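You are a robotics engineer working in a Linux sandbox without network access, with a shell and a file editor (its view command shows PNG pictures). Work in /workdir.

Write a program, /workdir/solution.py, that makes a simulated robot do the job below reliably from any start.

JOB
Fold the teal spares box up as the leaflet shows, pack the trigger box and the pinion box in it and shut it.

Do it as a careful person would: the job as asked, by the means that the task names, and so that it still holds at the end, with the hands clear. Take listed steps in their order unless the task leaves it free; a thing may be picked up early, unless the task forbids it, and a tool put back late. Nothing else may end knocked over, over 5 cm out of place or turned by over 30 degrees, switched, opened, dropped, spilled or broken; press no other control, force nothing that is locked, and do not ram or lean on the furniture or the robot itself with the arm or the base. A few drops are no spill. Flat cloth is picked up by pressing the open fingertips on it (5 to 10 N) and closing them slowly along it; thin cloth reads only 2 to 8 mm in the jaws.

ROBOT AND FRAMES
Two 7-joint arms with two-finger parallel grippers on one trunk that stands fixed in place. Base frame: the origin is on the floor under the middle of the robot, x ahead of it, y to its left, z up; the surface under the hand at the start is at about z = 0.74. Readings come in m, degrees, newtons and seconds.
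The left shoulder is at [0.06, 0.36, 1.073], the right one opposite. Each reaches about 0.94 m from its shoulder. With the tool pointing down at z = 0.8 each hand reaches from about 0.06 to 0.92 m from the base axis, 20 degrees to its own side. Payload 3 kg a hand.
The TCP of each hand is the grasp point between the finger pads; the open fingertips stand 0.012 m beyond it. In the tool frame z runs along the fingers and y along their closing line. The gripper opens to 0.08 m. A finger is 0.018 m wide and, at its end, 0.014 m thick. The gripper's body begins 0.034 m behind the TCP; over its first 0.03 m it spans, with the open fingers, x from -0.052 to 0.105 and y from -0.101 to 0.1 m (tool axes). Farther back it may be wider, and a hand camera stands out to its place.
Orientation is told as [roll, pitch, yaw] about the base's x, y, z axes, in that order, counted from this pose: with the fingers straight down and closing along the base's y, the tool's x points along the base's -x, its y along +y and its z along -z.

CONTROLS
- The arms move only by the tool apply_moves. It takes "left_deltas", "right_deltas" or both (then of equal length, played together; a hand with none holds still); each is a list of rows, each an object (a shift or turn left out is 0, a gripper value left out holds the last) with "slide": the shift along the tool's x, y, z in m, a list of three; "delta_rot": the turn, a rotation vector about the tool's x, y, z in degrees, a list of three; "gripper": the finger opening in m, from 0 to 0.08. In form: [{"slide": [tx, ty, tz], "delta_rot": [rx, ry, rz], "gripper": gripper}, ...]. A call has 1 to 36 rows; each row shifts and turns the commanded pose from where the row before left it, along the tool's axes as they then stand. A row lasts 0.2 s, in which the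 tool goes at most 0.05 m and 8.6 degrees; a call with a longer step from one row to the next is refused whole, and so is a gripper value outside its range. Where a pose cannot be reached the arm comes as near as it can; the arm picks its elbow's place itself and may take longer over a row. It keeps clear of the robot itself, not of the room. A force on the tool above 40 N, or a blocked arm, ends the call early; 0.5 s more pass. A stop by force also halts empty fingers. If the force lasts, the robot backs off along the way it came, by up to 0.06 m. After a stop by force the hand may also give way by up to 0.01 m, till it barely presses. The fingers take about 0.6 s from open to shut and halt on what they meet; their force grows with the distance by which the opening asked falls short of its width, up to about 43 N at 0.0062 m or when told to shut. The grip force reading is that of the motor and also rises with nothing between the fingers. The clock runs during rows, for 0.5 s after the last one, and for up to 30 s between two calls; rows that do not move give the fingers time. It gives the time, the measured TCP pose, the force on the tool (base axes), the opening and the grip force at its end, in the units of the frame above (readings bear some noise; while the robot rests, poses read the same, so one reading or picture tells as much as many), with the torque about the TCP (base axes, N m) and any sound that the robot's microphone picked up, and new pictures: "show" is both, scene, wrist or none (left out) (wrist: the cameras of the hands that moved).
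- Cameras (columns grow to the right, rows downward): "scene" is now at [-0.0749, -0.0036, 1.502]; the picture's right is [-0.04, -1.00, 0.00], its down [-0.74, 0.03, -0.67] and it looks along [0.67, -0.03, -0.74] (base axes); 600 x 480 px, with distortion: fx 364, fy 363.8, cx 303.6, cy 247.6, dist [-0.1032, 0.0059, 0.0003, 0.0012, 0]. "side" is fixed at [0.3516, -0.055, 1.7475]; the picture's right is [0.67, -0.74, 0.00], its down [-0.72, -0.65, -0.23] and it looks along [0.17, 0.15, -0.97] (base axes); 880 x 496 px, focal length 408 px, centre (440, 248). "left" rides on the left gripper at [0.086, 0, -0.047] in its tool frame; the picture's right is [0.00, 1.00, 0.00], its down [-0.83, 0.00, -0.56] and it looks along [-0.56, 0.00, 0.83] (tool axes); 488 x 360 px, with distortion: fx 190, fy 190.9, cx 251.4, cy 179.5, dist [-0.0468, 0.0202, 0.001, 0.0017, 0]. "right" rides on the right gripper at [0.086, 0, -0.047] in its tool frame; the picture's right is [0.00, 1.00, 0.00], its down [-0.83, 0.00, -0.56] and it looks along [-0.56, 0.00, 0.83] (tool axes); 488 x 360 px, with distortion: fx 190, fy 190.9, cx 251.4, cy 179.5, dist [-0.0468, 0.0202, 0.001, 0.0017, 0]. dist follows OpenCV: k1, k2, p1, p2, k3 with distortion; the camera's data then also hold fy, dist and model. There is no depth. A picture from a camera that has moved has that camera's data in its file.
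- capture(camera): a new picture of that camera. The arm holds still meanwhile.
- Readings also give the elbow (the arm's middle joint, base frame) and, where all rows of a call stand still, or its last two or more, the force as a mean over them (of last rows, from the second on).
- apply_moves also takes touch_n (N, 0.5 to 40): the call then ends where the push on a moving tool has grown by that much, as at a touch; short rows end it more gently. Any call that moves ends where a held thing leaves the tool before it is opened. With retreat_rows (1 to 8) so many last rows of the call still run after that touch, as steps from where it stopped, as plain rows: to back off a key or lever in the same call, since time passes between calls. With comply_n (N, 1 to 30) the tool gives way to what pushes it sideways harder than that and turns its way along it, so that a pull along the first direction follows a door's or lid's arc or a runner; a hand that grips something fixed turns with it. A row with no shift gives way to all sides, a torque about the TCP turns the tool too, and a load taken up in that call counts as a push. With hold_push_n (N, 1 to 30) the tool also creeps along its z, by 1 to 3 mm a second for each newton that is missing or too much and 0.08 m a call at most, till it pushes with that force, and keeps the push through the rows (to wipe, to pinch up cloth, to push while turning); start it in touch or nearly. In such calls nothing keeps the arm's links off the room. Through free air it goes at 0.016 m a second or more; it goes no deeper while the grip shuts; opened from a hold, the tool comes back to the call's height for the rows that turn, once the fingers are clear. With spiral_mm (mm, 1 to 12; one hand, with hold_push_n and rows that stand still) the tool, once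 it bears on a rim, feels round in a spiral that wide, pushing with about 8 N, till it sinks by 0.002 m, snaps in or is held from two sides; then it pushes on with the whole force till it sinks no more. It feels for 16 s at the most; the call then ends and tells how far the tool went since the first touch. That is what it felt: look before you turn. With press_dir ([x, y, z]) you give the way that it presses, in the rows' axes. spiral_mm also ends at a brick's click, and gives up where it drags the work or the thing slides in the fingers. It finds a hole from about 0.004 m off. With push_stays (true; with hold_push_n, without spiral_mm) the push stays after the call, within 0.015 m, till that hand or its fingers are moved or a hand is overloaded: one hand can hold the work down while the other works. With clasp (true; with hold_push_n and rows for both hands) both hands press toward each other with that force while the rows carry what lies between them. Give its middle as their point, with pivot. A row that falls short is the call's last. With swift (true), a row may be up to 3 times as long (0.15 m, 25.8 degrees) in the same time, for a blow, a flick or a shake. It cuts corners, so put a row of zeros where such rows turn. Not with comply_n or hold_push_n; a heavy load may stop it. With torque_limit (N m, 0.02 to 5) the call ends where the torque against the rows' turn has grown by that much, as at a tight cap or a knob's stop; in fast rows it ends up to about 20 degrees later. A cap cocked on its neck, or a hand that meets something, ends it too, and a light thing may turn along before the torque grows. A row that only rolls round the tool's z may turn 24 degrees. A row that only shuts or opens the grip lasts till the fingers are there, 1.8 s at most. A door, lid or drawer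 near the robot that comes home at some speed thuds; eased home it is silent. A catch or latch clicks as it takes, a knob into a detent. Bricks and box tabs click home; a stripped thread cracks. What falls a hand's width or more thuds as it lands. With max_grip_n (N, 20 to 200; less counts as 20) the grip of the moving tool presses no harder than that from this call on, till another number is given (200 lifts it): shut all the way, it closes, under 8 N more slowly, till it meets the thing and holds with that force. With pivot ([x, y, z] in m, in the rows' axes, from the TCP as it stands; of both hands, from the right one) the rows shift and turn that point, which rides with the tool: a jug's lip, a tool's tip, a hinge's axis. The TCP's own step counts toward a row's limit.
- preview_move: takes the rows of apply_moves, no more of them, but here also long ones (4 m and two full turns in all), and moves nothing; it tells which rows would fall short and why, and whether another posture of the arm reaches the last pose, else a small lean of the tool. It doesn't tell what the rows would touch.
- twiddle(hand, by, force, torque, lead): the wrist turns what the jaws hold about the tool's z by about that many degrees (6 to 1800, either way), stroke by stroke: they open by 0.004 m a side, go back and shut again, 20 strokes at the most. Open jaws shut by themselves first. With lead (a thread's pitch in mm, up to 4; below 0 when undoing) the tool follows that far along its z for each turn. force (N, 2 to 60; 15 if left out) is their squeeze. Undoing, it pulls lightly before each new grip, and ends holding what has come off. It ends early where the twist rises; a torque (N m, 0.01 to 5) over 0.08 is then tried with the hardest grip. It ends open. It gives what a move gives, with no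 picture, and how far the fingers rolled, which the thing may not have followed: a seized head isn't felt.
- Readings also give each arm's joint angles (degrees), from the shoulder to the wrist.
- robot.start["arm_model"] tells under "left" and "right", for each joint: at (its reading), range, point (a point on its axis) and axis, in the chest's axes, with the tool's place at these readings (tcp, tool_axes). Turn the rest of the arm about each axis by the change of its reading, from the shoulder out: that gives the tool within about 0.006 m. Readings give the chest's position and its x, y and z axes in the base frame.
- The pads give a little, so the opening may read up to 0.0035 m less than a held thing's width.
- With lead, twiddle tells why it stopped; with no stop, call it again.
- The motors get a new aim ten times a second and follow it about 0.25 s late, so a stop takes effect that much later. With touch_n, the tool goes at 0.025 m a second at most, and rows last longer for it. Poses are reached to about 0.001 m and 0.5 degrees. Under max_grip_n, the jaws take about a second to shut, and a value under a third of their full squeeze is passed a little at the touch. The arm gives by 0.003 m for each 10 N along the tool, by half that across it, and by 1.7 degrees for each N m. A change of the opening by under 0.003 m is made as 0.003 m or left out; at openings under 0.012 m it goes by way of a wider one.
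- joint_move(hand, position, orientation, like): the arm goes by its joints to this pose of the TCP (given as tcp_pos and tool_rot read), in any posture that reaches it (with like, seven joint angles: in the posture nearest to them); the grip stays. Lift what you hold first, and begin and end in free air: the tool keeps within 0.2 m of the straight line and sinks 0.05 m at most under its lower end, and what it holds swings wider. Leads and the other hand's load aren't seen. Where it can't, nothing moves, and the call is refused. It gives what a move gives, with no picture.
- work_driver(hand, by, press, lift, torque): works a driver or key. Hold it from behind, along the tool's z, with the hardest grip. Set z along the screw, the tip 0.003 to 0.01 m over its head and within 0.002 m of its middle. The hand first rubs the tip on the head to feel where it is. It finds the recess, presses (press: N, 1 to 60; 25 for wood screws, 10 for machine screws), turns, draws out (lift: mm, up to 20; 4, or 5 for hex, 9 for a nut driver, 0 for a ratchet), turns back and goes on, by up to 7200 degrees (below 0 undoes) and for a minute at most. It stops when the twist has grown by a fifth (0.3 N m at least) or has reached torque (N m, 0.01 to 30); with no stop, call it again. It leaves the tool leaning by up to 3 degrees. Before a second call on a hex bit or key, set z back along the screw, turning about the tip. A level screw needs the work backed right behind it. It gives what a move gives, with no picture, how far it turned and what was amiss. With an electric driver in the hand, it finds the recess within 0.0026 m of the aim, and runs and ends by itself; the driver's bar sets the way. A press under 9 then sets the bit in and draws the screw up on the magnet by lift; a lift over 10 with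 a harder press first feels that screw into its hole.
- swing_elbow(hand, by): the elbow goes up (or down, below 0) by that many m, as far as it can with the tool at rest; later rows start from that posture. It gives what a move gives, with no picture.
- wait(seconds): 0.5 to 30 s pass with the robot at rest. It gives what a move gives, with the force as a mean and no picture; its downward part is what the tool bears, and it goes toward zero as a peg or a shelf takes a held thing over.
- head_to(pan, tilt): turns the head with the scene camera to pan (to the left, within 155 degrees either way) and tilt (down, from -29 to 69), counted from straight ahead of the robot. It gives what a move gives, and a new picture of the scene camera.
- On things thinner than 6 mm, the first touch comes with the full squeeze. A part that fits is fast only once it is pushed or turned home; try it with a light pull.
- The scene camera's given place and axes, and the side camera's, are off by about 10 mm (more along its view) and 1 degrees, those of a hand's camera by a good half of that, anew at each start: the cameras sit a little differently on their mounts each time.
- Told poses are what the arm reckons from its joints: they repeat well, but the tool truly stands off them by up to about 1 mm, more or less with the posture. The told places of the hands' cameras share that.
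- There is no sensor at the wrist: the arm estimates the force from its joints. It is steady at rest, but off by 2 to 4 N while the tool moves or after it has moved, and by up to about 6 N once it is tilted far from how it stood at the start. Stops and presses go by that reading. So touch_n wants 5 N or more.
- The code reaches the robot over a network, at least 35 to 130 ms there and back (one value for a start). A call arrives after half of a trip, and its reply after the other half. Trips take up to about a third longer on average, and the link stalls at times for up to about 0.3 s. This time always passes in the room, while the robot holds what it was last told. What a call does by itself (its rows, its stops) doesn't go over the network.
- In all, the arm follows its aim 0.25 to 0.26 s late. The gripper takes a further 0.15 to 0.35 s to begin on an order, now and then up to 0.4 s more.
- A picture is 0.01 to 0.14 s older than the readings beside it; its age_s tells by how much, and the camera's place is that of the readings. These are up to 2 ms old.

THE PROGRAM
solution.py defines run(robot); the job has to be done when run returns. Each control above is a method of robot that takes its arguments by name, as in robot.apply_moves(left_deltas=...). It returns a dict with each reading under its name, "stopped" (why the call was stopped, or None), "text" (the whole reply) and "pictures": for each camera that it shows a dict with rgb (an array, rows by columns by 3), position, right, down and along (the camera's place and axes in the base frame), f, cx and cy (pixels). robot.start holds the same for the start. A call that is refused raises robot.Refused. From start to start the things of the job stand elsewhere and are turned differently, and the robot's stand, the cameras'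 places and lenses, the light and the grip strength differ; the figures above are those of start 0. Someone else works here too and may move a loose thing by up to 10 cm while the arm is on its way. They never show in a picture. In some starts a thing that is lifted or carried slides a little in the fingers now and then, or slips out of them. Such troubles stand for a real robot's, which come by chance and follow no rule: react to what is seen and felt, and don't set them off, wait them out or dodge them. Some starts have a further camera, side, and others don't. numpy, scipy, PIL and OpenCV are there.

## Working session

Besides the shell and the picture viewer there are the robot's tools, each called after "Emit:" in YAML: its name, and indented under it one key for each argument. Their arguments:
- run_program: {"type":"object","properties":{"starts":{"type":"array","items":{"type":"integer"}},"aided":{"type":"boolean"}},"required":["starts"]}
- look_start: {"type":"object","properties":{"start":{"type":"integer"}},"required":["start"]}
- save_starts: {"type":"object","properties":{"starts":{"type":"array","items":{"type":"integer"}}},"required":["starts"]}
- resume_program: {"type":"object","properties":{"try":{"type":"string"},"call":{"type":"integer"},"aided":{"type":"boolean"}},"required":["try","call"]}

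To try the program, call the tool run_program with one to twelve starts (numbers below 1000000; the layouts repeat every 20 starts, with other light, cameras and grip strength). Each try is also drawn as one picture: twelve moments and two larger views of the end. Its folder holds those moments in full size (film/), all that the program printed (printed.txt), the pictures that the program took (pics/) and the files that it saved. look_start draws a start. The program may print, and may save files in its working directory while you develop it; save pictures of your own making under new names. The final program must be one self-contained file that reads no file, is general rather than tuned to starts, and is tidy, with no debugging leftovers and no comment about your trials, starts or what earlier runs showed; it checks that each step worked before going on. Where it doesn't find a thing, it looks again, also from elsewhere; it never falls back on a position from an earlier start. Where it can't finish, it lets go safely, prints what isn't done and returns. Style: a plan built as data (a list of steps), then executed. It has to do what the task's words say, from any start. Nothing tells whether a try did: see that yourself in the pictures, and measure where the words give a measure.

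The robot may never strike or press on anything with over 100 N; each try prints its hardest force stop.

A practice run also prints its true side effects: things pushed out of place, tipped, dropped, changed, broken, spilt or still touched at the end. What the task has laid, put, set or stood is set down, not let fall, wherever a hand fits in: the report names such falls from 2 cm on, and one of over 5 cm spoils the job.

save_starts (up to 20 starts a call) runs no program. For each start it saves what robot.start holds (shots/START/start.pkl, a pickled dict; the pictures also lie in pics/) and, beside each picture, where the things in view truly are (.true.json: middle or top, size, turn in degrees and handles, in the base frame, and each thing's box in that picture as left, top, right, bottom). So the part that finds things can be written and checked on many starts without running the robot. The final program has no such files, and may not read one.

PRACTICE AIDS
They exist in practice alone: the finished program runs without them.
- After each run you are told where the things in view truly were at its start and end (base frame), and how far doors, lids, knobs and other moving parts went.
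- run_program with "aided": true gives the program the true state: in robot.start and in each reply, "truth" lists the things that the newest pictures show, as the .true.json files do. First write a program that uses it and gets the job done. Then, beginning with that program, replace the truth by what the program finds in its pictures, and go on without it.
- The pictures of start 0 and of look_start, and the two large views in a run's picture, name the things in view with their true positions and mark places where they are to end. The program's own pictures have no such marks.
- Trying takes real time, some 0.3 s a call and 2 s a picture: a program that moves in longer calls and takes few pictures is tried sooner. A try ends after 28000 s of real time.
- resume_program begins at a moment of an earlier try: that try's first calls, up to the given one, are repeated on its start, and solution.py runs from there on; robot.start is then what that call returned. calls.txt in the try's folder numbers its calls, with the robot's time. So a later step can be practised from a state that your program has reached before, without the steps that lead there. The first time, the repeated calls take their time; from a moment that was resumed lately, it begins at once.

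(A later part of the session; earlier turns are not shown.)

```bash
cd /workdir; sed -n 1,260p src/e_job.py
```

```text
# ---------------------------------------------------------------- the work

def corner_at(at, lean, side=Y):
    """Pose of a hand that leans to one side and has the other corner of its fingertips at a point."""
    return Pose(vec(*at) + HALF_FINGER * (side * cos(lean) - Z * sin(lean)), tool(side, lean))


def under_lid(wall, lid, length, lean):
    """The lid's end rests on the fingers' side, a little above their tips."""
    pose = corner_at(on_chain((wall, lid), length), lean)
    return pose._replace(at=pose.at + 19 * pose.rot[:, 2])


def behind_lid(wall, lid, reach, lean):
    return corner_at(on_chain((wall, lid), reach), lean)


def behind_wall(wall, reach, lean):
    return corner_at(on_chain((wall,), reach), lean)


def finger_on_lid(wall, lid, reach, lean=55):
    """The open jaws stand along y, and the front finger's outer corner is on the lid."""
    return Pose(on_chain((wall, lid), reach) + (40 + THICK_FINGER) * vec(0, cos(lean), -sin(lean)), tool(-X, lean, Y))


def astride(wall, lid):
    """The front finger is on the lid while the rear one backs the back wall."""
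    back = on_chain((wall,), 35)
    reach = min(np.arange(40, 120, 0.1),
                key=lambda r: abs(np.linalg.norm(on_chain((wall, lid), r) - back) - 80 - THICK_FINGER))
    _, dy, dz = on_chain((wall, lid), reach) - back
    return finger_on_lid(wall, lid, reach, np.degrees(np.arctan2(dz, -dy)))


def on_flap(lid, flap, reach, proud=0):
    return corner_at(on_chain((87, lid, flap), reach, proud), 35, -Y)


class Job:
    def __init__(self, robot):
        self.robot, self.arms, self.eyes = robot, Arms(robot), Eyes(robot)
        self.angles = self.eyes.angles
        self.work_place = None

    # ---- looking

    def stand_aside(self):
        """Takes both hands out of the head's view of the bench."""
        arms = self.arms
        frame, arms.frame = arms.frame, vec(0, 0, 0)
        arms.play({LEFT: [Pose((450, 430, 280), gap=80)], RIGHT: [Pose((420, -430, 280), gap=80)]})
        arms.frame = frame

    def survey(self):
        self.stand_aside()
        for pan, tilt in ((5, 54), (25, 50), (-20, 50)):
            self.robot.head_to(pan=pan, tilt=tilt)
            if self.eyes.search_box():
                self.arms.frame = self.eyes.box
                return
        raise Trouble('the spares box is not to be seen')

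    def feel_bench(self):
        arms = self.arms
        arms.travel(RIGHT, (0, -35, 200), tool(-Y))
        arms.go(RIGHT, Pose((0, -35, 30)))
        arms.bench += arms.touch(RIGHT, (0, -35, -20), step=1.5)[2] - CARD
        self.eyes.bench = arms.bench
        arms.rise(RIGHT, 200)

    def calibrate(self):
        """Views the flat blank from several sides, which tells how the cameras sit on their mounts."""
        views = []
        for hand, stations in ((RIGHT, ((0, -50, -Y), (0, -200, -Y), (60, -20, -X), (60, -150, -X))),
                               (LEFT, ((40, 220, Y), (20, 100, Y), (80, 200, -X), (60, 50, -X)))):
            for x, y, camera in stations:
                self.arms.travel(hand, (x, y, 190), tool(camera))
                views.append(self.eyes.view(hand))
            self.stand_aside()
        if not self.eyes.calibrate(views + [self.eyes.view('scene')]):
            self.survey()
            raise Trouble('the views of the blank do not agree')
        self.arms.frame = self.eyes.box

    def inspect(self, left, right, creases):
        """Looks at the box from both sides and from the head; stations are (y, z)."""
        for _ in range(2):
            self.arms.frame = self.eyes.box
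            self.arms.travel(RIGHT, (0, *right), tool(-Y))
            self.arms.travel(LEFT, (0, *left), tool(Y))
            if self.eyes.follow_box(creases):
                self.arms.frame = self.eyes.box
                return
            self.survey()
        raise Trouble('the box does not look as it should')

    # ---- making room

    def make_room(self):
        """Sets aside what lies in the way and draws the box to where both hands can get round it."""
        for name in ITEMS:
            self.stand_aside()
            if self.work_place is None:
                self.work_place = self.eyes.choose_work_place()
            item = self.eyes.find_item(name)
            if item and in_the_way(item, self.work_place):
                self.carry(name, self.eyes.choose_parking(name, item, self.work_place), lift=12)
        self.arms.frame = self.eyes.box
        x, y, yaw = relative(self.work_place, self.eyes.box)
        if np.hypot(x, y) > 8 or abs(yaw) > 2:
            self.slide_blank(vec(x, y, np.clip(yaw, -45, 45)))

    def room_made(self):
        x, y, yaw = relative(self.work_place, self.eyes.box)
        items = [self.eyes.find_item(name) for name in ITEMS]
        return (np.hypot(x, y) < 15 and abs(yaw) < 3
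                and not any(item and in_the_way(item, self.work_place) for item in items))

    def slide_blank(self, to):
        """Leads the flat blank over the bench between the fingertips of both hands, which stand at its ends."""
        arms, floors = self.arms, {}
        ends = {LEFT: Pose(vec(20, 316 + THICK_FINGER, 0), tool(-X, 25, X), 0),
                RIGHT: Pose(vec(0, -177.5 - HALF_FINGER, 0), tool(-Y), 80)}

        def at_end(hand, clear, z, share=0):
            at, rot, gap = ends[hand]
            return Pose(placed(at + Y * clear * np.sign(at[1]) + Z * z, to * share), turn(Z, to[2] * share) @ rot, gap)

        for hand in HANDS:
            arms.travel(hand, *at_end(hand, 12, 150)[:2])
        arms.play({hand: [at_end(hand, 12, 12)] for hand in HANDS})
        for hand in HANDS:
            floors[hand] = arms.touch(hand, at_end(hand, 12, -5).at, force=5, step=1)[2] + 0.6
        arms.play({hand: [at_end(hand, clear, floors[hand]) for clear in (12, -1.3)] for hand in HANDS}, step=4)
        shares = np.linspace(0, 1, 2 + int((np.hypot(*to[:2]) + 6 * abs(to[2])) / 12))
        arms.play({hand: [at_end(hand, -1.3, floors[hand], share) for share in shares] for hand in HANDS})
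        self.eyes.box = vec(*placed((to[0], to[1], 0), arms.frame)[:2], arms.frame[2] + to[2])
        arms.play({hand: [at_end(hand, 8, z, 1) for z in (floors[hand], 170)] for hand in HANDS})
        arms.go(LEFT, Pose(gap=80))

    # ---- folding

    def prise(self, hand, hinge, out, length, rot, gap, preload=8, angle=32):
        """Presses on a flat panel's cut edge and lifts it by friction, so that it stays off the bench."""
        arms = self.arms

        def at(reach, z):
            return hinge + out * reach + Z * z

        arms.go(hand, Pose(at(length + 14, 60), rot, gap), Pose(at(length + 14, 6)))
        floor = arms.touch(hand, at(length + 14, -5), force=5, step=1)[2]
        edge = arms.touch(hand, at(length + 14, floor + 1), at(length, floor + 1))
        arms.shift_frame(out * ((edge - hinge) @ out - HALF_FINGER - length))
        stroke = [at(HALF_FINGER - preload + length * cos(a), floor + 0.3 + length * sin(a))
                  for a in (0, *np.linspace(0, angle, 7))]
        arms.go(hand, Pose(at(length + HALF_FINGER + 1, floor + 0.3)), *map(Pose, stroke))
        arms.go(hand, Pose(at(length + HALF_FINGER + 5, length * sin(angle))))
        return floor

    def crease(self, hand, name, along, rot, gap, angle, lean=28):
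        """Bends a panel of the flat blank up and over to an angle, holds it there and lets it spring back."""
        arms, out, length = self.arms, PANELS[name].out, PANELS[name].length
        hinge = PANELS[name].hinge + along

        def finger(reach, z, tilt=0):
            leaning = turn(np.cross(Z, out), tilt)
            return Pose(hinge + out * reach + Z * z + leaning @ out * HALF_FINGER, leaning @ rot, gap)

        start = min(self.angles[name], 65)
        if start < 20:
            self.prise(hand, hinge, out, length, rot, gap, angle=np.degrees(np.arcsin(24 / length)) * 0.45 + 17.6)
            start = np.degrees(np.arcsin(7.3 / length))
        else:
            arms.go(hand, finger(length + 5, 70))
        low = max(length * sin(start) - 7, 1.2)
        overlap = length * sin(start) - low
        path = [finger(length + 5, low + 0.3)]
        for a in np.linspace(start, 70, 9):
            tilt = max(0, a - 25) * 0.36
            path.append(finger(length * cos(a) + 1.5 * sin(a) - 3 - overlap * sin(tilt),
                               0.3 + length * sin(a) - overlap * cos(tilt), tilt))
        for a in np.linspace(85, angle, 7):
            reach = length - HALF_FINGER
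            path.append(finger(reach * cos(a) + 1.5 * sin(a), 1.5 + reach * sin(a) - 1.5 * cos(a),
                               min(lean, 16 + (a - 70) * 0.3)))
        self.angles[name] = 0.57 * angle
        arms.go(hand, *path, step=15)
        arms.wait(8)
        arms.go(hand, *path[-2:-7:-1], finger(length * 0.8, length - 5, 14), finger(length + 10, length + 40, 10),
                step=25)

    def fold_far(self, name, y, gap, angle):
        """The left hand folds a panel on the far side toward the robot; the right one holds."""
        arms, rot = self.arms, tool(-X, 20)
        hold = vec(-35, y * 0.94, 6 if y == 0 else 8)
        arms.travel(LEFT, (60, 200 + y * 0.46, 200), tool(-X))
        arms.travel(RIGHT, (-60, -150 + y * 0.46, 200), rot)
        arms.play({LEFT: [Pose((155, y, 150), gap=gap)], RIGHT: [Pose((-60, hold[1], 150), gap=80)]})
        arms.go(RIGHT, Pose((-35, hold[1], 60)))
        arms.hold(RIGHT, hold, 28, vec(-0.2, 0, -1))
        self.crease(LEFT, name, Y * y, tool(-X), gap, angle)
        arms.rise(RIGHT)
        arms.play({LEFT: [Pose((60, 200 + y * 0.6, 200), tool(-X), 80)], RIGHT: [Pose((-100, -100 + y * 0.6, 170))]})

    def fold_near(self, name, y, gap, angle, hold, hold_gap, swing):
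        """The right hand folds a panel on the near side away from the robot; the left one holds."""
        arms, hold = self.arms, vec(*hold)
        arms.travel(LEFT, (60, 200 + y * 0.5, 200), tool(X, -3), swing)
        arms.travel(RIGHT, (-150, -60 + y * 0.6, 150), tool(-X))
        arms.go(LEFT, Pose((hold[0], hold[1], 110), tool(X, -2), hold_gap), Pose((hold[0], hold[1], 60)))
        arms.hold(LEFT, hold, 28, vec(-0.1, 0, -1))
        arms.go(RIGHT, Pose((-170, y - 40, 110), gap=gap))
        self.crease(RIGHT, name, Y * y, tool(-X), gap, angle)
        arms.rise(LEFT)
        arms.play({LEFT: [Pose((0, 220 + y * 0.8, 200), gap=80)], RIGHT: [Pose((-60, -200 + y, 200), gap=80)]})

    def fold_flap(self, angle):
        arms = self.arms
        arms.travel(LEFT, (0, 380, 200), tool(Y))
        arms.travel(RIGHT, (0, 0, 200), tool(-Y, 15))
        arms.go(RIGHT, Pose((0, 172, 100), tool(-Y, 12), 80))
        arms.hold(RIGHT, vec(0, 172, 5), 28, vec(0, -0.1, -1))
        self.crease(LEFT, 'flap', Y * 0, tool(Y), 80, angle, lean=22)
        arms.rise(RIGHT)
        arms.play({LEFT: [Pose((0, 380, 200))], RIGHT: [Pose((0, 0, 200))]})

    def fold_ears(self, end, reach, hold):
        """Swings the two ears at the front or back end inward with the outside of a finger."""
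        arms, sign = self.arms, 1 if end == 'back' else -1
        hand, holder = (LEFT, RIGHT) if end == 'back' else (RIGHT, LEFT)
        arms.play({holder: [Pose((0, hold, 100), gap=80)], hand: [Pose((0, 150 * sign, 100), gap=50)]})
        arms.hold(holder, vec(0, hold, CARD), 20)
        for name, side in ((f'far {end} ear', 1), (f'near {end} ear', -1)):
            def finger(a, clear=0, z=None):
                along, face = vec(-side * sin(a), sign * cos(a), 0), vec(side * cos(a), sign * sin(a), 0)
                offset = abs(face[0]) * THICK_FINGER / 2 + abs(face[1]) * HALF_FINGER + CARD / 2 + clear
                # The finger rises on its way, which keeps the ear's lower corner off the card under it.
                height = 7 + 11 * sin(max(a, 0)) if z is None else z
                return Pose(vec(side * 60.5, sign * 78, height) + reach * along + offset * face)

            if self.angles[name] >= EAR_FOLDED[0]:
                continue
            self.angles[name] = 84
            arms.go(hand, finger(-28, 8, 70), finger(-28, 8, 60), finger(-28, 8), *map(finger, np.linspace(-28, 20, 5)))
            arms.go(hand, *map(finger, np.linspace(32, 90, 6)))
            arms.go(hand, *map(finger, np.linspace(100, 132, 4)))
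            arms.wait(7)
            arms.go(hand, *[finger(a, 0, z) for a, z in ((119, 14), (106, 12), (93, 10), (80, 8))],
                    finger(76, 10, 7), STILL, finger(76, 10, 62))
        arms.rise(holder)
        arms.go(hand, Pose((0, 170 * sign, 150), gap=80))

    def raise_front_wall(self):
        arms = self.arms
        arms.play({LEFT: [Pose((0, 35, 100), gap=80)], RIGHT: [Pose((0, -192, 120), gap=80)]})
        arms.hold(LEFT, vec(0, 35, CARD), 28)
        floor = 0
        if self.angles['front wall'] < 20:
            floor = self.prise(RIGHT, vec(0, -126.6, 0), -Y, 51, tool(-Y), 80, preload=7, angle=40)
```

```bash
cd /workdir; sed -n 261,499p src/e_job.py
```

```text
        def finger(reach, z, lean=22, overlap=0):
            pose = corner_at((0, -81.5 - reach, z + floor), lean, -Y)
            return pose._replace(at=pose.at + overlap * pose.rot[:, 2])

        self.angles.update({'front wall': 51, 'wall top': 3, 'inner wall': 12})
        arms.go(RIGHT, finger(102, 1.2, 0), step=15)
        for sweep in ((8, 12, 16, 20, 25), (30, 35, 40), (47, 54, 60)):
            arms.go(RIGHT, *[finger(91 * cos(a), 91 * sin(a), min(22, a - 8), 11) for a in sweep], step=15)
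        arms.go(RIGHT, finger(26, 59), finger(14, 56), step=15)
        arms.go(RIGHT, finger(3, 55), finger(-1, 55), step=15)
        arms.wait(5)
        arms.go(RIGHT, finger(30, 50), finger(70, 50), finger(90, 130))
        arms.rise(LEFT)

    def roll_inner_wall(self):
        """One finger backs the front wall while the other rolls the inner wall over it, down to its slots."""
        arms, clicks = self.arms, self.arms.clicks

        def jaws(slope, reach, gap=None, lean=25, wall=89):
            top = np.clip(slope - 24, slope * 0.45, 97)
            hinge = vec(0, -81.5 - 44.9 * cos(wall) + 6.6 * sin(top), 46.4 + 6.6 * cos(top))
            face, closing = vec(0, -cos(slope), sin(slope)), vec(0, cos(lean), sin(lean))
            contact = (hinge + reach * vec(0, sin(slope), cos(slope))
                       + (CARD / 2 + max(0, -THICK_FINGER * closing @ face)) * face)
            gap = gap or (contact[1] + 84.5) / cos(lean)
            return Pose(contact - closing * gap / 2, tool(-X, lean, -Y), gap)

        def steadily(*poses):
            for pose in poses:
                while arms.go(RIGHT, pose, STILL, step=5) == 'slip':
                    pass

        if self.angles['inner wall'] < 40:
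            arms.go(LEFT, Pose((0, 60, 100), gap=80))
            arms.hold(LEFT, vec(0, 60, CARD), 28)
            arms.go(RIGHT, Pose((0, -190, 130), tool(-X, 25, -Y), 40), Pose((0, -178, 60)))
            arms.go(RIGHT, Pose((0, -134, 70)), jaws(22, 26, 40, wall=82), step=20)
            arms.go(RIGHT, jaws(35, 25, 40), jaws(45, 25, 40), step=8)
            arms.go(RIGHT, jaws(60, 26, 44), jaws(68, 40, 52), jaws(72, 37, 52, wall=88), step=8)
            arms.go(RIGHT, jaws(88, 37, wall=88), step=8)
            arms.take_as_aim(LEFT)
            arms.go(LEFT, Pose((0, 60, 20)), Pose((0, 64, 62), tool(Y, 8)), Pose((0, 108, 66), tool(Y)))
            arms.hold(LEFT, vec(0, 108, CARD), 30)
        else:
            arms.go(LEFT, Pose((0, 108, 100), gap=80))
            arms.hold(LEFT, vec(0, 108, CARD), 30)
            arms.go(RIGHT, Pose((0, -110, 130), tool(-X, 30, -Y), 80), Pose((0, -110, 42)))
            arms.go(RIGHT, Pose((0, -53, 42)), step=8)
        self.angles.update({'wall top': 56, 'inner wall': 58})
        steadily(jaws(105, 37, lean=16), jaws(120, 38, lean=8), jaws(135, 39, lean=2), jaws(150, 41, lean=0))
        steadily(*[Pose((0, -83.5 + max(gap, 9) / 2, z), gap=gap) for gap, z in ((26, 7.5), (18, 6.5), (0, 6.5))])
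        for force in (12, 20, 28):
            if arms.gap(RIGHT) > 9.7:
                arms.push(RIGHT, force, -Y, rows=8)
        steadily(Pose((0, -78.5, 6.5)))
        arms.push(RIGHT, 25, rows=6)
        if arms.clicks == clicks:
            arms.go(RIGHT, *[Pose(rot=tool(-X, lean, X)) for lean in np.linspace(1, 16, 14)], hold_push_n=24)
        self.angles.update({'front wall': 89, 'wall top': 90, 'inner wall': 90})
        arms.go(RIGHT, Pose((0, -78, 20), gap=30), STILL, Pose((0, -62, 24), gap=80), STILL)
        arms.rise(RIGHT, 150)
        arms.rise(LEFT, 150)

    def seat_tabs(self):
        arms = self.arms
        arms.go(RIGHT, Pose((0, -78, 100), gap=80), Pose((0, -78, 62)))
        arms.touch(RIGHT, (0, -78, 40))
        for force in (10, 20, 27):
            arms.push(RIGHT, force, rows=8)
        self.angles.update({'wall top': 90, 'inner wall': 90})
        arms.rise(RIGHT, 150)

    def hold_base(self, force):
        self.arms.go(RIGHT, Pose((0, -35, 90), tool(-Y), 80))
        self.arms.hold(RIGHT, vec(0, -35, CARD), force)

    def hold_front_wall(self, lean):
        self.arms.go(RIGHT, Pose((0, -80, 110), tool(-Y, lean), 80))
        self.arms.hold(RIGHT, vec(0, -80, 52), 20)

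    def leave_back_wall(self, reach):
        arms = self.arms
        arms.go(LEFT, behind_wall(70, reach, 28), behind_wall(50, reach, 28), Pose((0, 300, 45)),
                Pose((0, 330, 200), tool(Y)), Pose((0, 330, 270)))
        arms.rise(RIGHT, 55)
        arms.go(RIGHT, Pose((0, -90, 110)))

    def raise_back_wall(self):
        """Curls the lid up to get at the back wall, then lifts that by its upper crease."""
        arms, length, slope = self.arms, 189, self.angles['back wall'] + self.angles['lid']
        arms.go(LEFT, Pose((0, 350, 150), gap=80))
        self.hold_base(28)
        if slope < 7:
            self.prise(LEFT, vec(0, 127, 0), Y, length, tool(Y), 80, preload=5, angle=42)
        self.angles.update({'back wall': 45, 'lid': 43})
        arms.go(LEFT, Pose((0, 341, 90), tool(Y, 25)), Pose((0, 341, 7)), Pose((0, 314, 7)))
        arms.go(LEFT, under_lid(3, 14, length, 25), under_lid(6, 22, length, 32), under_lid(9, 28, length, 45),
                behind_lid(10, 32, 168, 55), behind_lid(12, 45, 160, 55), behind_lid(12, 60, 150, 55),
                behind_lid(10, 75, 135, 52), step=20)
        arms.go(LEFT, behind_lid(8, 80, 85, 48), behind_lid(8, 82, 40, 36), corner_at((0, 134, 20), 28),
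                corner_at((0, 134, 9), 22), step=15)
        arms.go(LEFT, corner_at((0, 126, 8.5), 22), corner_at((0, 122, 9), 22), corner_at((0, 120.5, 12.5), 22), step=2)
        for sweep in (((26, 23), (36, 25), (48, 27), (60, 28)), ((72, 28), (84, 28), (92, 28))):
            arms.go(LEFT, *[behind_wall(a, 40, lean) for a, lean in sweep], step=5)
        arms.wait(2)
        self.leave_back_wall(40)

    def lay_lid_back(self):
        """Lays the lid on the bench, where its wings and flap can be creased against a hold."""
        arms = self.arms
        self.hold_front_wall(30)
        arms.go(LEFT, Pose((0, 60, 270), gap=80), Pose((0, 60, 190)))
        self.angles.update({'back wall': 2, 'lid': 7})
        arms.go(LEFT, *[Pose((0, 105 + 150 * cos(a), 36 + 150 * sin(a))) for a in range(90, 0, -15)], step=30)
        arms.go(LEFT, Pose((0, 240, 45)), Pose((0, 180, 45)))
        arms.go(LEFT, Pose((0, 180, 14)), step=10)
        arms.hold(LEFT, vec(0, 180, CARD), 15)
        arms.wait(8)
        arms.rise(LEFT)
        arms.rise(RIGHT)

    def stand_lid_up(self):
        arms, length = self.arms, 153
        arms.go(LEFT, Pose((0, 340, 150), gap=80))
        self.hold_base(25)
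        arms.go(LEFT, Pose((0, 325, 90), tool(Y, 25)), Pose((0, 320, 7)), Pose((0, 278, 7)))
        self.angles.update({'back wall': 45, 'lid': 23})
        arms.go(LEFT, under_lid(6, 12, length, 25), under_lid(12, 17, length, 32), under_lid(18, 20, length, 45),
                behind_lid(24, 24, 132, 55), step=20)
        arms.go(LEFT, behind_lid(30, 32, 124, 55), behind_lid(35, 40, 114, 55), behind_lid(40, 45, 99, 52),
                behind_lid(45, 42, 60, 45), step=20)
        arms.go(LEFT, corner_at((0, 132, 60), 34), corner_at((0, 132, 20), 26), behind_wall(40, 35, 26), step=15)
        arms.go(LEFT, *[behind_wall(a, 35, 28) for a in (60, 75, 92)], step=10)
        arms.wait(6)
        self.leave_back_wall(35)

    def shut(self):
        """Brings the lid down and tucks its flap in; the flap's spring against the inner wall keeps it shut."""
        arms = self.arms
        wall, lid, flap = (self.angles[name] for name in ('back wall', 'lid', 'flap'))
        arms.travel(LEFT, (0, 330, 200), tool(-X, 30, Y))
        self.hold_front_wall(40)
        self.angles.update({'back wall': 88, 'lid': 92, 'flap': 87})
        arms.go(LEFT, Pose((0, 260, 120), tool(-X, 55, Y), 80), finger_on_lid(wall - 3, lid + 3, 135),
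                finger_on_lid(wall + 3, max(lid + 3, 36), 125), step=20)
        for pose in (finger_on_lid(58, max(lid, 42), 100), finger_on_lid(70, 48, 88), astride(80, 52), astride(87, 52)):
            arms.go(LEFT, pose, step=15)
        arms.take_as_aim(RIGHT)
        arms.go(RIGHT, Pose((0, -85, 56)), corner_at((0, -125, 80), 35, -Y))
        arms.go(RIGHT, corner_at((0, -125, 80), 35, -Y))
        arms.go(LEFT, astride(87, 62), astride(87, 73), step=15)
        arms.go(RIGHT, on_flap(73, flap, 22, 12), on_flap(73, flap, 22), step=10)
        arms.go(RIGHT, *[on_flap(73, a, 22) for a in np.linspace(flap, 108, 5)[1:]], step=5)
        for lid, flap, reach in ((77, 104, 21), (82, 100, 18)):
            arms.play({LEFT: [astride(87, lid)], RIGHT: [on_flap(lid, flap, reach)]}, step=3)
        arms.go(RIGHT, corner_at((0, -85, 64), 35, -Y), corner_at((0, -150, 90), 35, -Y), step=15)
        arms.go(LEFT, astride(88, 87), astride(88, 90), step=5)
        at = arms.pose(LEFT).at
        arms.go(LEFT, Pose(at + vec(0, 3, 10)), Pose(at + vec(0, 6, 100)), Pose((0, 200, 170)))

    def press_lid(self):
        """Fingertips that lie on both the lid and the front wall bring the lid level and no deeper."""
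        arms = self.arms
        arms.go(RIGHT, Pose((0, -70, 100), gap=80), Pose((0, -70, 70)))
        arms.touch(RIGHT, (0, -70, 40))
        arms.push(RIGHT, 14, rows=15)
        arms.rise(RIGHT, 150)

    # ---- carrying the part boxes

    def approach(self, name):
        """Hovers over an item, ready to take it across its width; the arms' frame is then the item's."""
        arms, eyes = self.arms, self.eyes
        item = eyes.find_item(name)
        if item is None:
            self.stand_aside()
            item = eyes.find_item(name)
        for _ in range(4):
            if item is None:
                break
            arms.frame = vec(item.spot[0], item.spot[1], 45 + wrap(item.spot[2] - 45, 180))
            arms.travel(RIGHT, (0, 0, 150), tool(-X))
            arms.go(RIGHT, Pose((0, 0, 100), gap=item.size[1] + 22))
            near = eyes.find_item(name, RIGHT)
            if near and np.hypot(*relative(near.spot, item.spot)[:2]) < 25:
                arms.frame = vec(near.spot[0], near.spot[1], arms.frame[2] + wrap(near.spot[2] - arms.frame[2], 180))
                return near
            arms.rise(RIGHT, 170)
            if near is None:
                self.stand_aside()
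            item = near or eyes.find_item(name)
        raise Trouble(f'the {name} is not to be seen')

    def carry(self, name, spot, lift, floor=0):
        arms = self.arms
        item = self.approach(name)
        width, grip = item.size[1], 7
        arms.go(RIGHT, Pose((0, 0, 55), tool(-X), width + 22))
        if arms.go(RIGHT, Pose((0, 0, grip)), touch_n=7, step=4):
            raise Trouble(f'the fingers met something on their way down to the {name}')
        arms.go(RIGHT, Pose(gap=0), STILL)
        if abs(arms.gap(RIGHT) + 1.5 - width) > 5:
            raise Trouble(f'the {name} is not in the jaws')
        slipped = arms.go(RIGHT, Pose((0, 0, grip + lift)), step=15)
        arms.frame = spot
        slipped = slipped or arms.go(RIGHT, Pose((0, 0, grip + lift), tool(-X)), step=20)
        slipped = slipped or arms.go(RIGHT, Pose((0, 0, grip + min(lift, floor + 15))), step=10)
        if slipped or arms.gap(RIGHT) < width - 7:
            raise Trouble(f'the {name} slipped out of the jaws')
        arms.touch(RIGHT, (0, 0, floor + 1.5), force=5, step=1.5)
        arms.go(RIGHT, Pose(gap=width + 8), STILL)
        arms.rise(RIGHT, 150)

    def pack(self, name, at):
        box = self.eyes.box
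        self.carry(name, vec(*placed((*at, 0), box)[:2], box[2] + 90), WALL_HEIGHT + 17, CARD)

    def packed(self, name, _):
        item = self.eyes.find_item(name, RIGHT)
        if item is None:
            return False
        x, y, _ = np.abs(placed(cuboid(item.size), relative(item.spot, self.eyes.box))).max(axis=0)
        return x < 80 and y < 66 and item.size[2] < 42

    def let_go(self):
        """Sets down what the right hand may hold, opens both hands and takes them up and apart."""
        arms = self.arms
        for hand in HANDS:
            arms.take_as_aim(hand)
        for hand in HANDS:
            try:
                arms.go(hand, Pose(gap=min(arms.gap(hand) + 10, 80)), STILL)
                arms.rise(hand, 170)
            except Trouble as trouble:
                print(f'The {hand} hand could not rise freely: {trouble}')
        self.stand_aside()
```

```bash
cd /workdir; cat dev/shim.py; cat dev/sm.py; cat dev/lg.sh; ls runs | tail -12; ls runs/068_start1; df -h /workdir | tail -1; nproc
```

```text
# ================= dev shim
import json as _json, sys as _sys, traceback as _tb
_L=open('log.txt','w'); _S=open('sum.txt','w'); _D=open('data.jsonl','w')
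def _log(*a): print(*a,file=_L,flush=True)
def _sum(*a): print(*a,file=_S,flush=True); _log('##',*a)
_fm=lambda v,k=0: '('+' '.join(f'{x:.{k}f}' for x in v)+')'
_SH={'far side':'FS','near side':'NS','far front ear':'FFE','near front ear':'NFE','far back ear':'FBE','near back ear':'NBE','front wall':'FW','wall top':'WT','inner wall':'IW','back wall':'BW','lid':'LID','far wing':'FWG','near wing':'NWG','flap':'FL'}
_TN={n:'teal spares box '+n.replace('far','right').replace('near','left').replace('wing','lid wing').replace('flap','lid flap') for n in _SH}
class _R:
    def __init__(s,r): s.r=r; s.start=r.start; s.Refused=r.Refused; s.n=RESUME['n'] if RESUME else 0; s.k=0; s.th={}; s.up(r.start)
    def up(s,rep): s.seen={t['name']:t for t in rep.get('truth',[])}; s.th.update(s.seen)
    def __getattr__(s,name):
        def f(**kw):
            s.n+=1; rep=getattr(s.r,name)(**kw); s.up(rep); s.k+=len(rep.get('pictures') or {}); return rep
        return f
    def box(s):
        b=s.th.get('teal spares box')
        if not b: return None
        A=[(0,0)]; Q=[np.array(b['centre'][:2])*1000]
        for k,v in {'near side':(-91.5,0),'far side':(91.5,0),'front wall':(0,-81.5),'back wall':(0,81.5)}.items():
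            if _TN[k] in s.seen: A.append(v); Q.append(np.array(s.seen[_TN[k]]['pivot'][:2])*1000)
        A=np.array(A,float); Q=np.array(Q); y=wrap(b['yaw'],180)
        if len(A)>=4:
            a=A-A.mean(0); q=Q-Q.mean(0); y=np.clip(np.degrees(np.arctan2((a[:,0]*q[:,1]-a[:,1]*q[:,0]).sum(),(a*q).sum())),y-.5,y+.5)
        return vec(*(Q.mean(0)-turn(Z,y)[:2,:2]@A.mean(0)),y)
    def angs(s): return {n:s.th[t]['now'] for n,t in _TN.items() if t in s.th}
    def txt(s,frame):
        b=s.box()
        if b is None: return ''
        return f"b{_fm(relative(b,frame))} t{s.th['teal spares box'].get('tilt')} "+' '.join(f'{_SH[n]}{a:.0f}' for n,a in s.angs().items() if abs(a)>.5)
def _caller():
    f=_sys._getframe(2); o=[]
    while f:
        if f.f_code.co_qualname.startswith('Job.'): o.append(f'{f.f_code.co_name}:{f.f_lineno}')
        f=f.f_back
    return o[0] if o else ''
def _wrap(cls,name):
    def deco(g):
        old=getattr(cls,name); setattr(cls,name,lambda s,*a,**k: g(old,s,*a,**k))
    return deco
def _rep(s,hs,tag):
    st=s.state; ex=[l for l in st['text'].split('\n') if not l.startswith(('time','left_','right_','chest','head pan','left joints','right joints','truth','stops so far'))]
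    _log(f'[{s.robot.n}] {tag}',*[f'{h[0]}{_fm(s.pose(h).at)} F{_fm(s.force(h))} g{s.gap(h):.0f}' for h in HANDS if h in hs or np.linalg.norm(s.force(h))>9],'CLICK'*st['text'].count('click'),s.robot.txt(s.frame),('TOUCH' if 'changed by as much' in st['stopped'] else 'STOP '+st['stopped'][:150]) if st['stopped'] else ' | '.join(ex)[:200])
@_wrap(Arms,'play')
def _(old,s,paths,*a,**k):
    tag=_caller()
    try: return old(s,paths,*a,**k)
    finally: _rep(s,list(paths),tag)
@_wrap(Arms,'travel')
def _(old,s,h,*a,**k):
    tag=_caller()
    try: return old(s,h,*a,**k)
    finally: _rep(s,[h],'T '+tag)
def _rec(s,kind,k0,**kw): print(_json.dumps(dict(kind=kind,k0=k0,k1=s.robot.k,bench=s.bench,mounts=s.mounts,tbox=s.robot.box(),tang=s.robot.angs(),**kw),default=lambda a:a.tolist()),file=_D,flush=True)
def _err(s): 
    b=s.robot.box(); return _fm(relative(s.box,b),1) if b is not None else _fm(s.box,1)
@_wrap(Eyes,'calibrate')
def _(old,s,views):
    b0=s.box.copy(); ok=old(s,views); _rec(s,'cal',s.robot.k-len(views),box=b0)
    _sum('cal',ok,'err',_err(s),f'bench {s.bench:.1f}',_fm([s.agreement([v]) for v in views],2)); return ok
@_wrap(Eyes,'follow_box')
def _(old,s,creases=()):
    k0,b0,a0=s.robot.k,s.box.copy(),dict(s.angles); ag=[]
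    oa=s.agreement; s.agreement=lambda v: ag.append(oa(v)) or ag[-1]
    ok=old(s,creases); del s.agreement; _rec(s,'follow',k0,box=b0,angles=a0,creases=creases); T=s.robot.angs()
    _sum('  look',ok,f'{ag[-1]:.2f}','err',_err(s),*[f"{_SH[n]}{s.angles[n]:.0f}"+(f"/{T[n]:.0f}" if n in T else '') for n in _SH if n in creases or abs(s.angles[n]-T.get(n,s.angles[n]))>4])
    if TRUTH and T:
        s.angles.update(T); s.box=s.robot.box(); return True
    return ok
@_wrap(Eyes,'find_item')
def _(old,s,name,camera='scene',**k):
    k0=s.robot.k; it=old(s,name,camera,**k); t=s.robot.th.get(name); _rec(s,'item',k0,name=name,camera=camera,true=t,box=s.box,angles=s.angles)
    ts=vec(t['centre'][0]*1000,t['centre'][1]*1000,t['yaw']) if t else vec(0,0,0)
    bad=it is None or (t and np.hypot(*(it.spot-ts)[:2])>4)
    (_sum if bad else _log)('  item',name,camera,None if it is None else (_fm([*(it.spot-ts)[:2],wrap(it.spot[2]-ts[2],180)],1),it.size),_fm(ts))
    return it
_run,_carry=run,carry_out
def carry_out(job,step,**k):
    e=job.eyes; i=[p.name for p in PLAN].index(step.name)
    if RESUME and i<RESUME['i']: return
    if RESUME and i==RESUME['i']:
        e.bench=job.arms.bench=RESUME['bench']; e.mounts.update({c:np.array(m) for c,m in RESUME['mounts'].items()}); e.angles.update(RESUME['angles'])
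        e.box=job.arms.frame=np.array(RESUME['box']); job.work_place=RESUME['wp'] and np.array(RESUME['wp'])
    if STOP and step.name.startswith(STOP): raise SystemExit
    print(_json.dumps(dict(kind='step',i=i,n=job.robot.n,bench=e.bench,mounts=e.mounts,angles=e.angles,box=e.box,wp=job.work_place),default=lambda a:a.tolist()),file=_D,flush=True)
    _sum(f'{i} @{job.robot.n} {step.name}'); return _carry(job,step,**k)
_print=print
def print(*a,**k):
    if 'file' not in k: _sum('!!',*a)
    _print(*a,**k)
def run(robot):
    try: _run(_R(robot))
    except SystemExit: pass
    except Exception: _sum(_tb.format_exc()); raise
#!/usr/bin/env python3
# sm.py RUN : one compact block per start
import sys,glob,re
for d in sorted(glob.glob(f'/workdir/runs/{sys.argv[1]}*'),key=lambda d:int(d.split('start')[1])):
    out=[]; step=''; key=[]
    for l in open(d+'/sum.txt'):
        l=l.rstrip()
        m=re.match(r'(\d+) @(\d+)',l)
        if m: step=f'{m[1]}@{m[2]}'; n=int(m[1]); continue
        if l.startswith('!!'):
            if 'Not done' not in l: out.append(f'  {step} '+re.sub(r'\(the readings.*','',l)[:150])
        elif 'look' in l:
            w=l.split(); err=list(map(float,re.search(r'err \(([^)]*)\)',l)[1].split()))
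            K={4:'FS',5:'NS',6:'FFE|NFE',7:'FBE|NBE',8:'FW',9:'FW',11:'BW|LID',12:'BW|LID',13:'FWG',14:'NWG',15:'FL',16:'BW|LID',19:'BW|LID',20:'BW|LID'}.get(n)
            if K: key+= [x for x in w if re.match(f'({K})-?\\d',x)]
            if w[1]=='False' or float(w[2])<0.65 or max(map(abs,err[:2]))>3 or abs(err[2])>1.2: out.append(f'  {step}'+l[:150])
        elif l.startswith('cal'):
            if 'False' in l: out.append(l)
        else: out.append(f'  {step}'+l[:150])
    print(d.split('/')[-1],' '.join(key)); print('\n'.join(out))
#!/bin/bash
# lg.sh RUN [from-pattern] [n] : compact log
d=$(ls -d /workdir/runs/$1* | head -1)
awk -v p="$2" 'p==""||$0~p{f=1} f' $d/log.txt | sed -E "s/ (${DROP:-FBE|NBE})-?[0-9]+//g; s/ t0 / /; s/roll_inner_wall|raise_back_wall|raise_front_wall|lay_lid_back|stand_lid_up|leave_back_wall//; s/-0([ )])/0\1/g; s/  +/ /g; s/\(the readings.*//; s/; the commanded.*//" | cut -c1-${W:-190} | head -${3:-60}
063_start2
063_start8
064_start8
065_start8
066_start8
067_start8
068_start1
068_start15
068_start17
068_start3
068_start5
068_start9
calls.txt
data.jsonl
film
film.png
log.txt
pics
printed.txt
solution.py
sum.txt
/dev/vda        252G  2.2G   80G   3% /
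2
```

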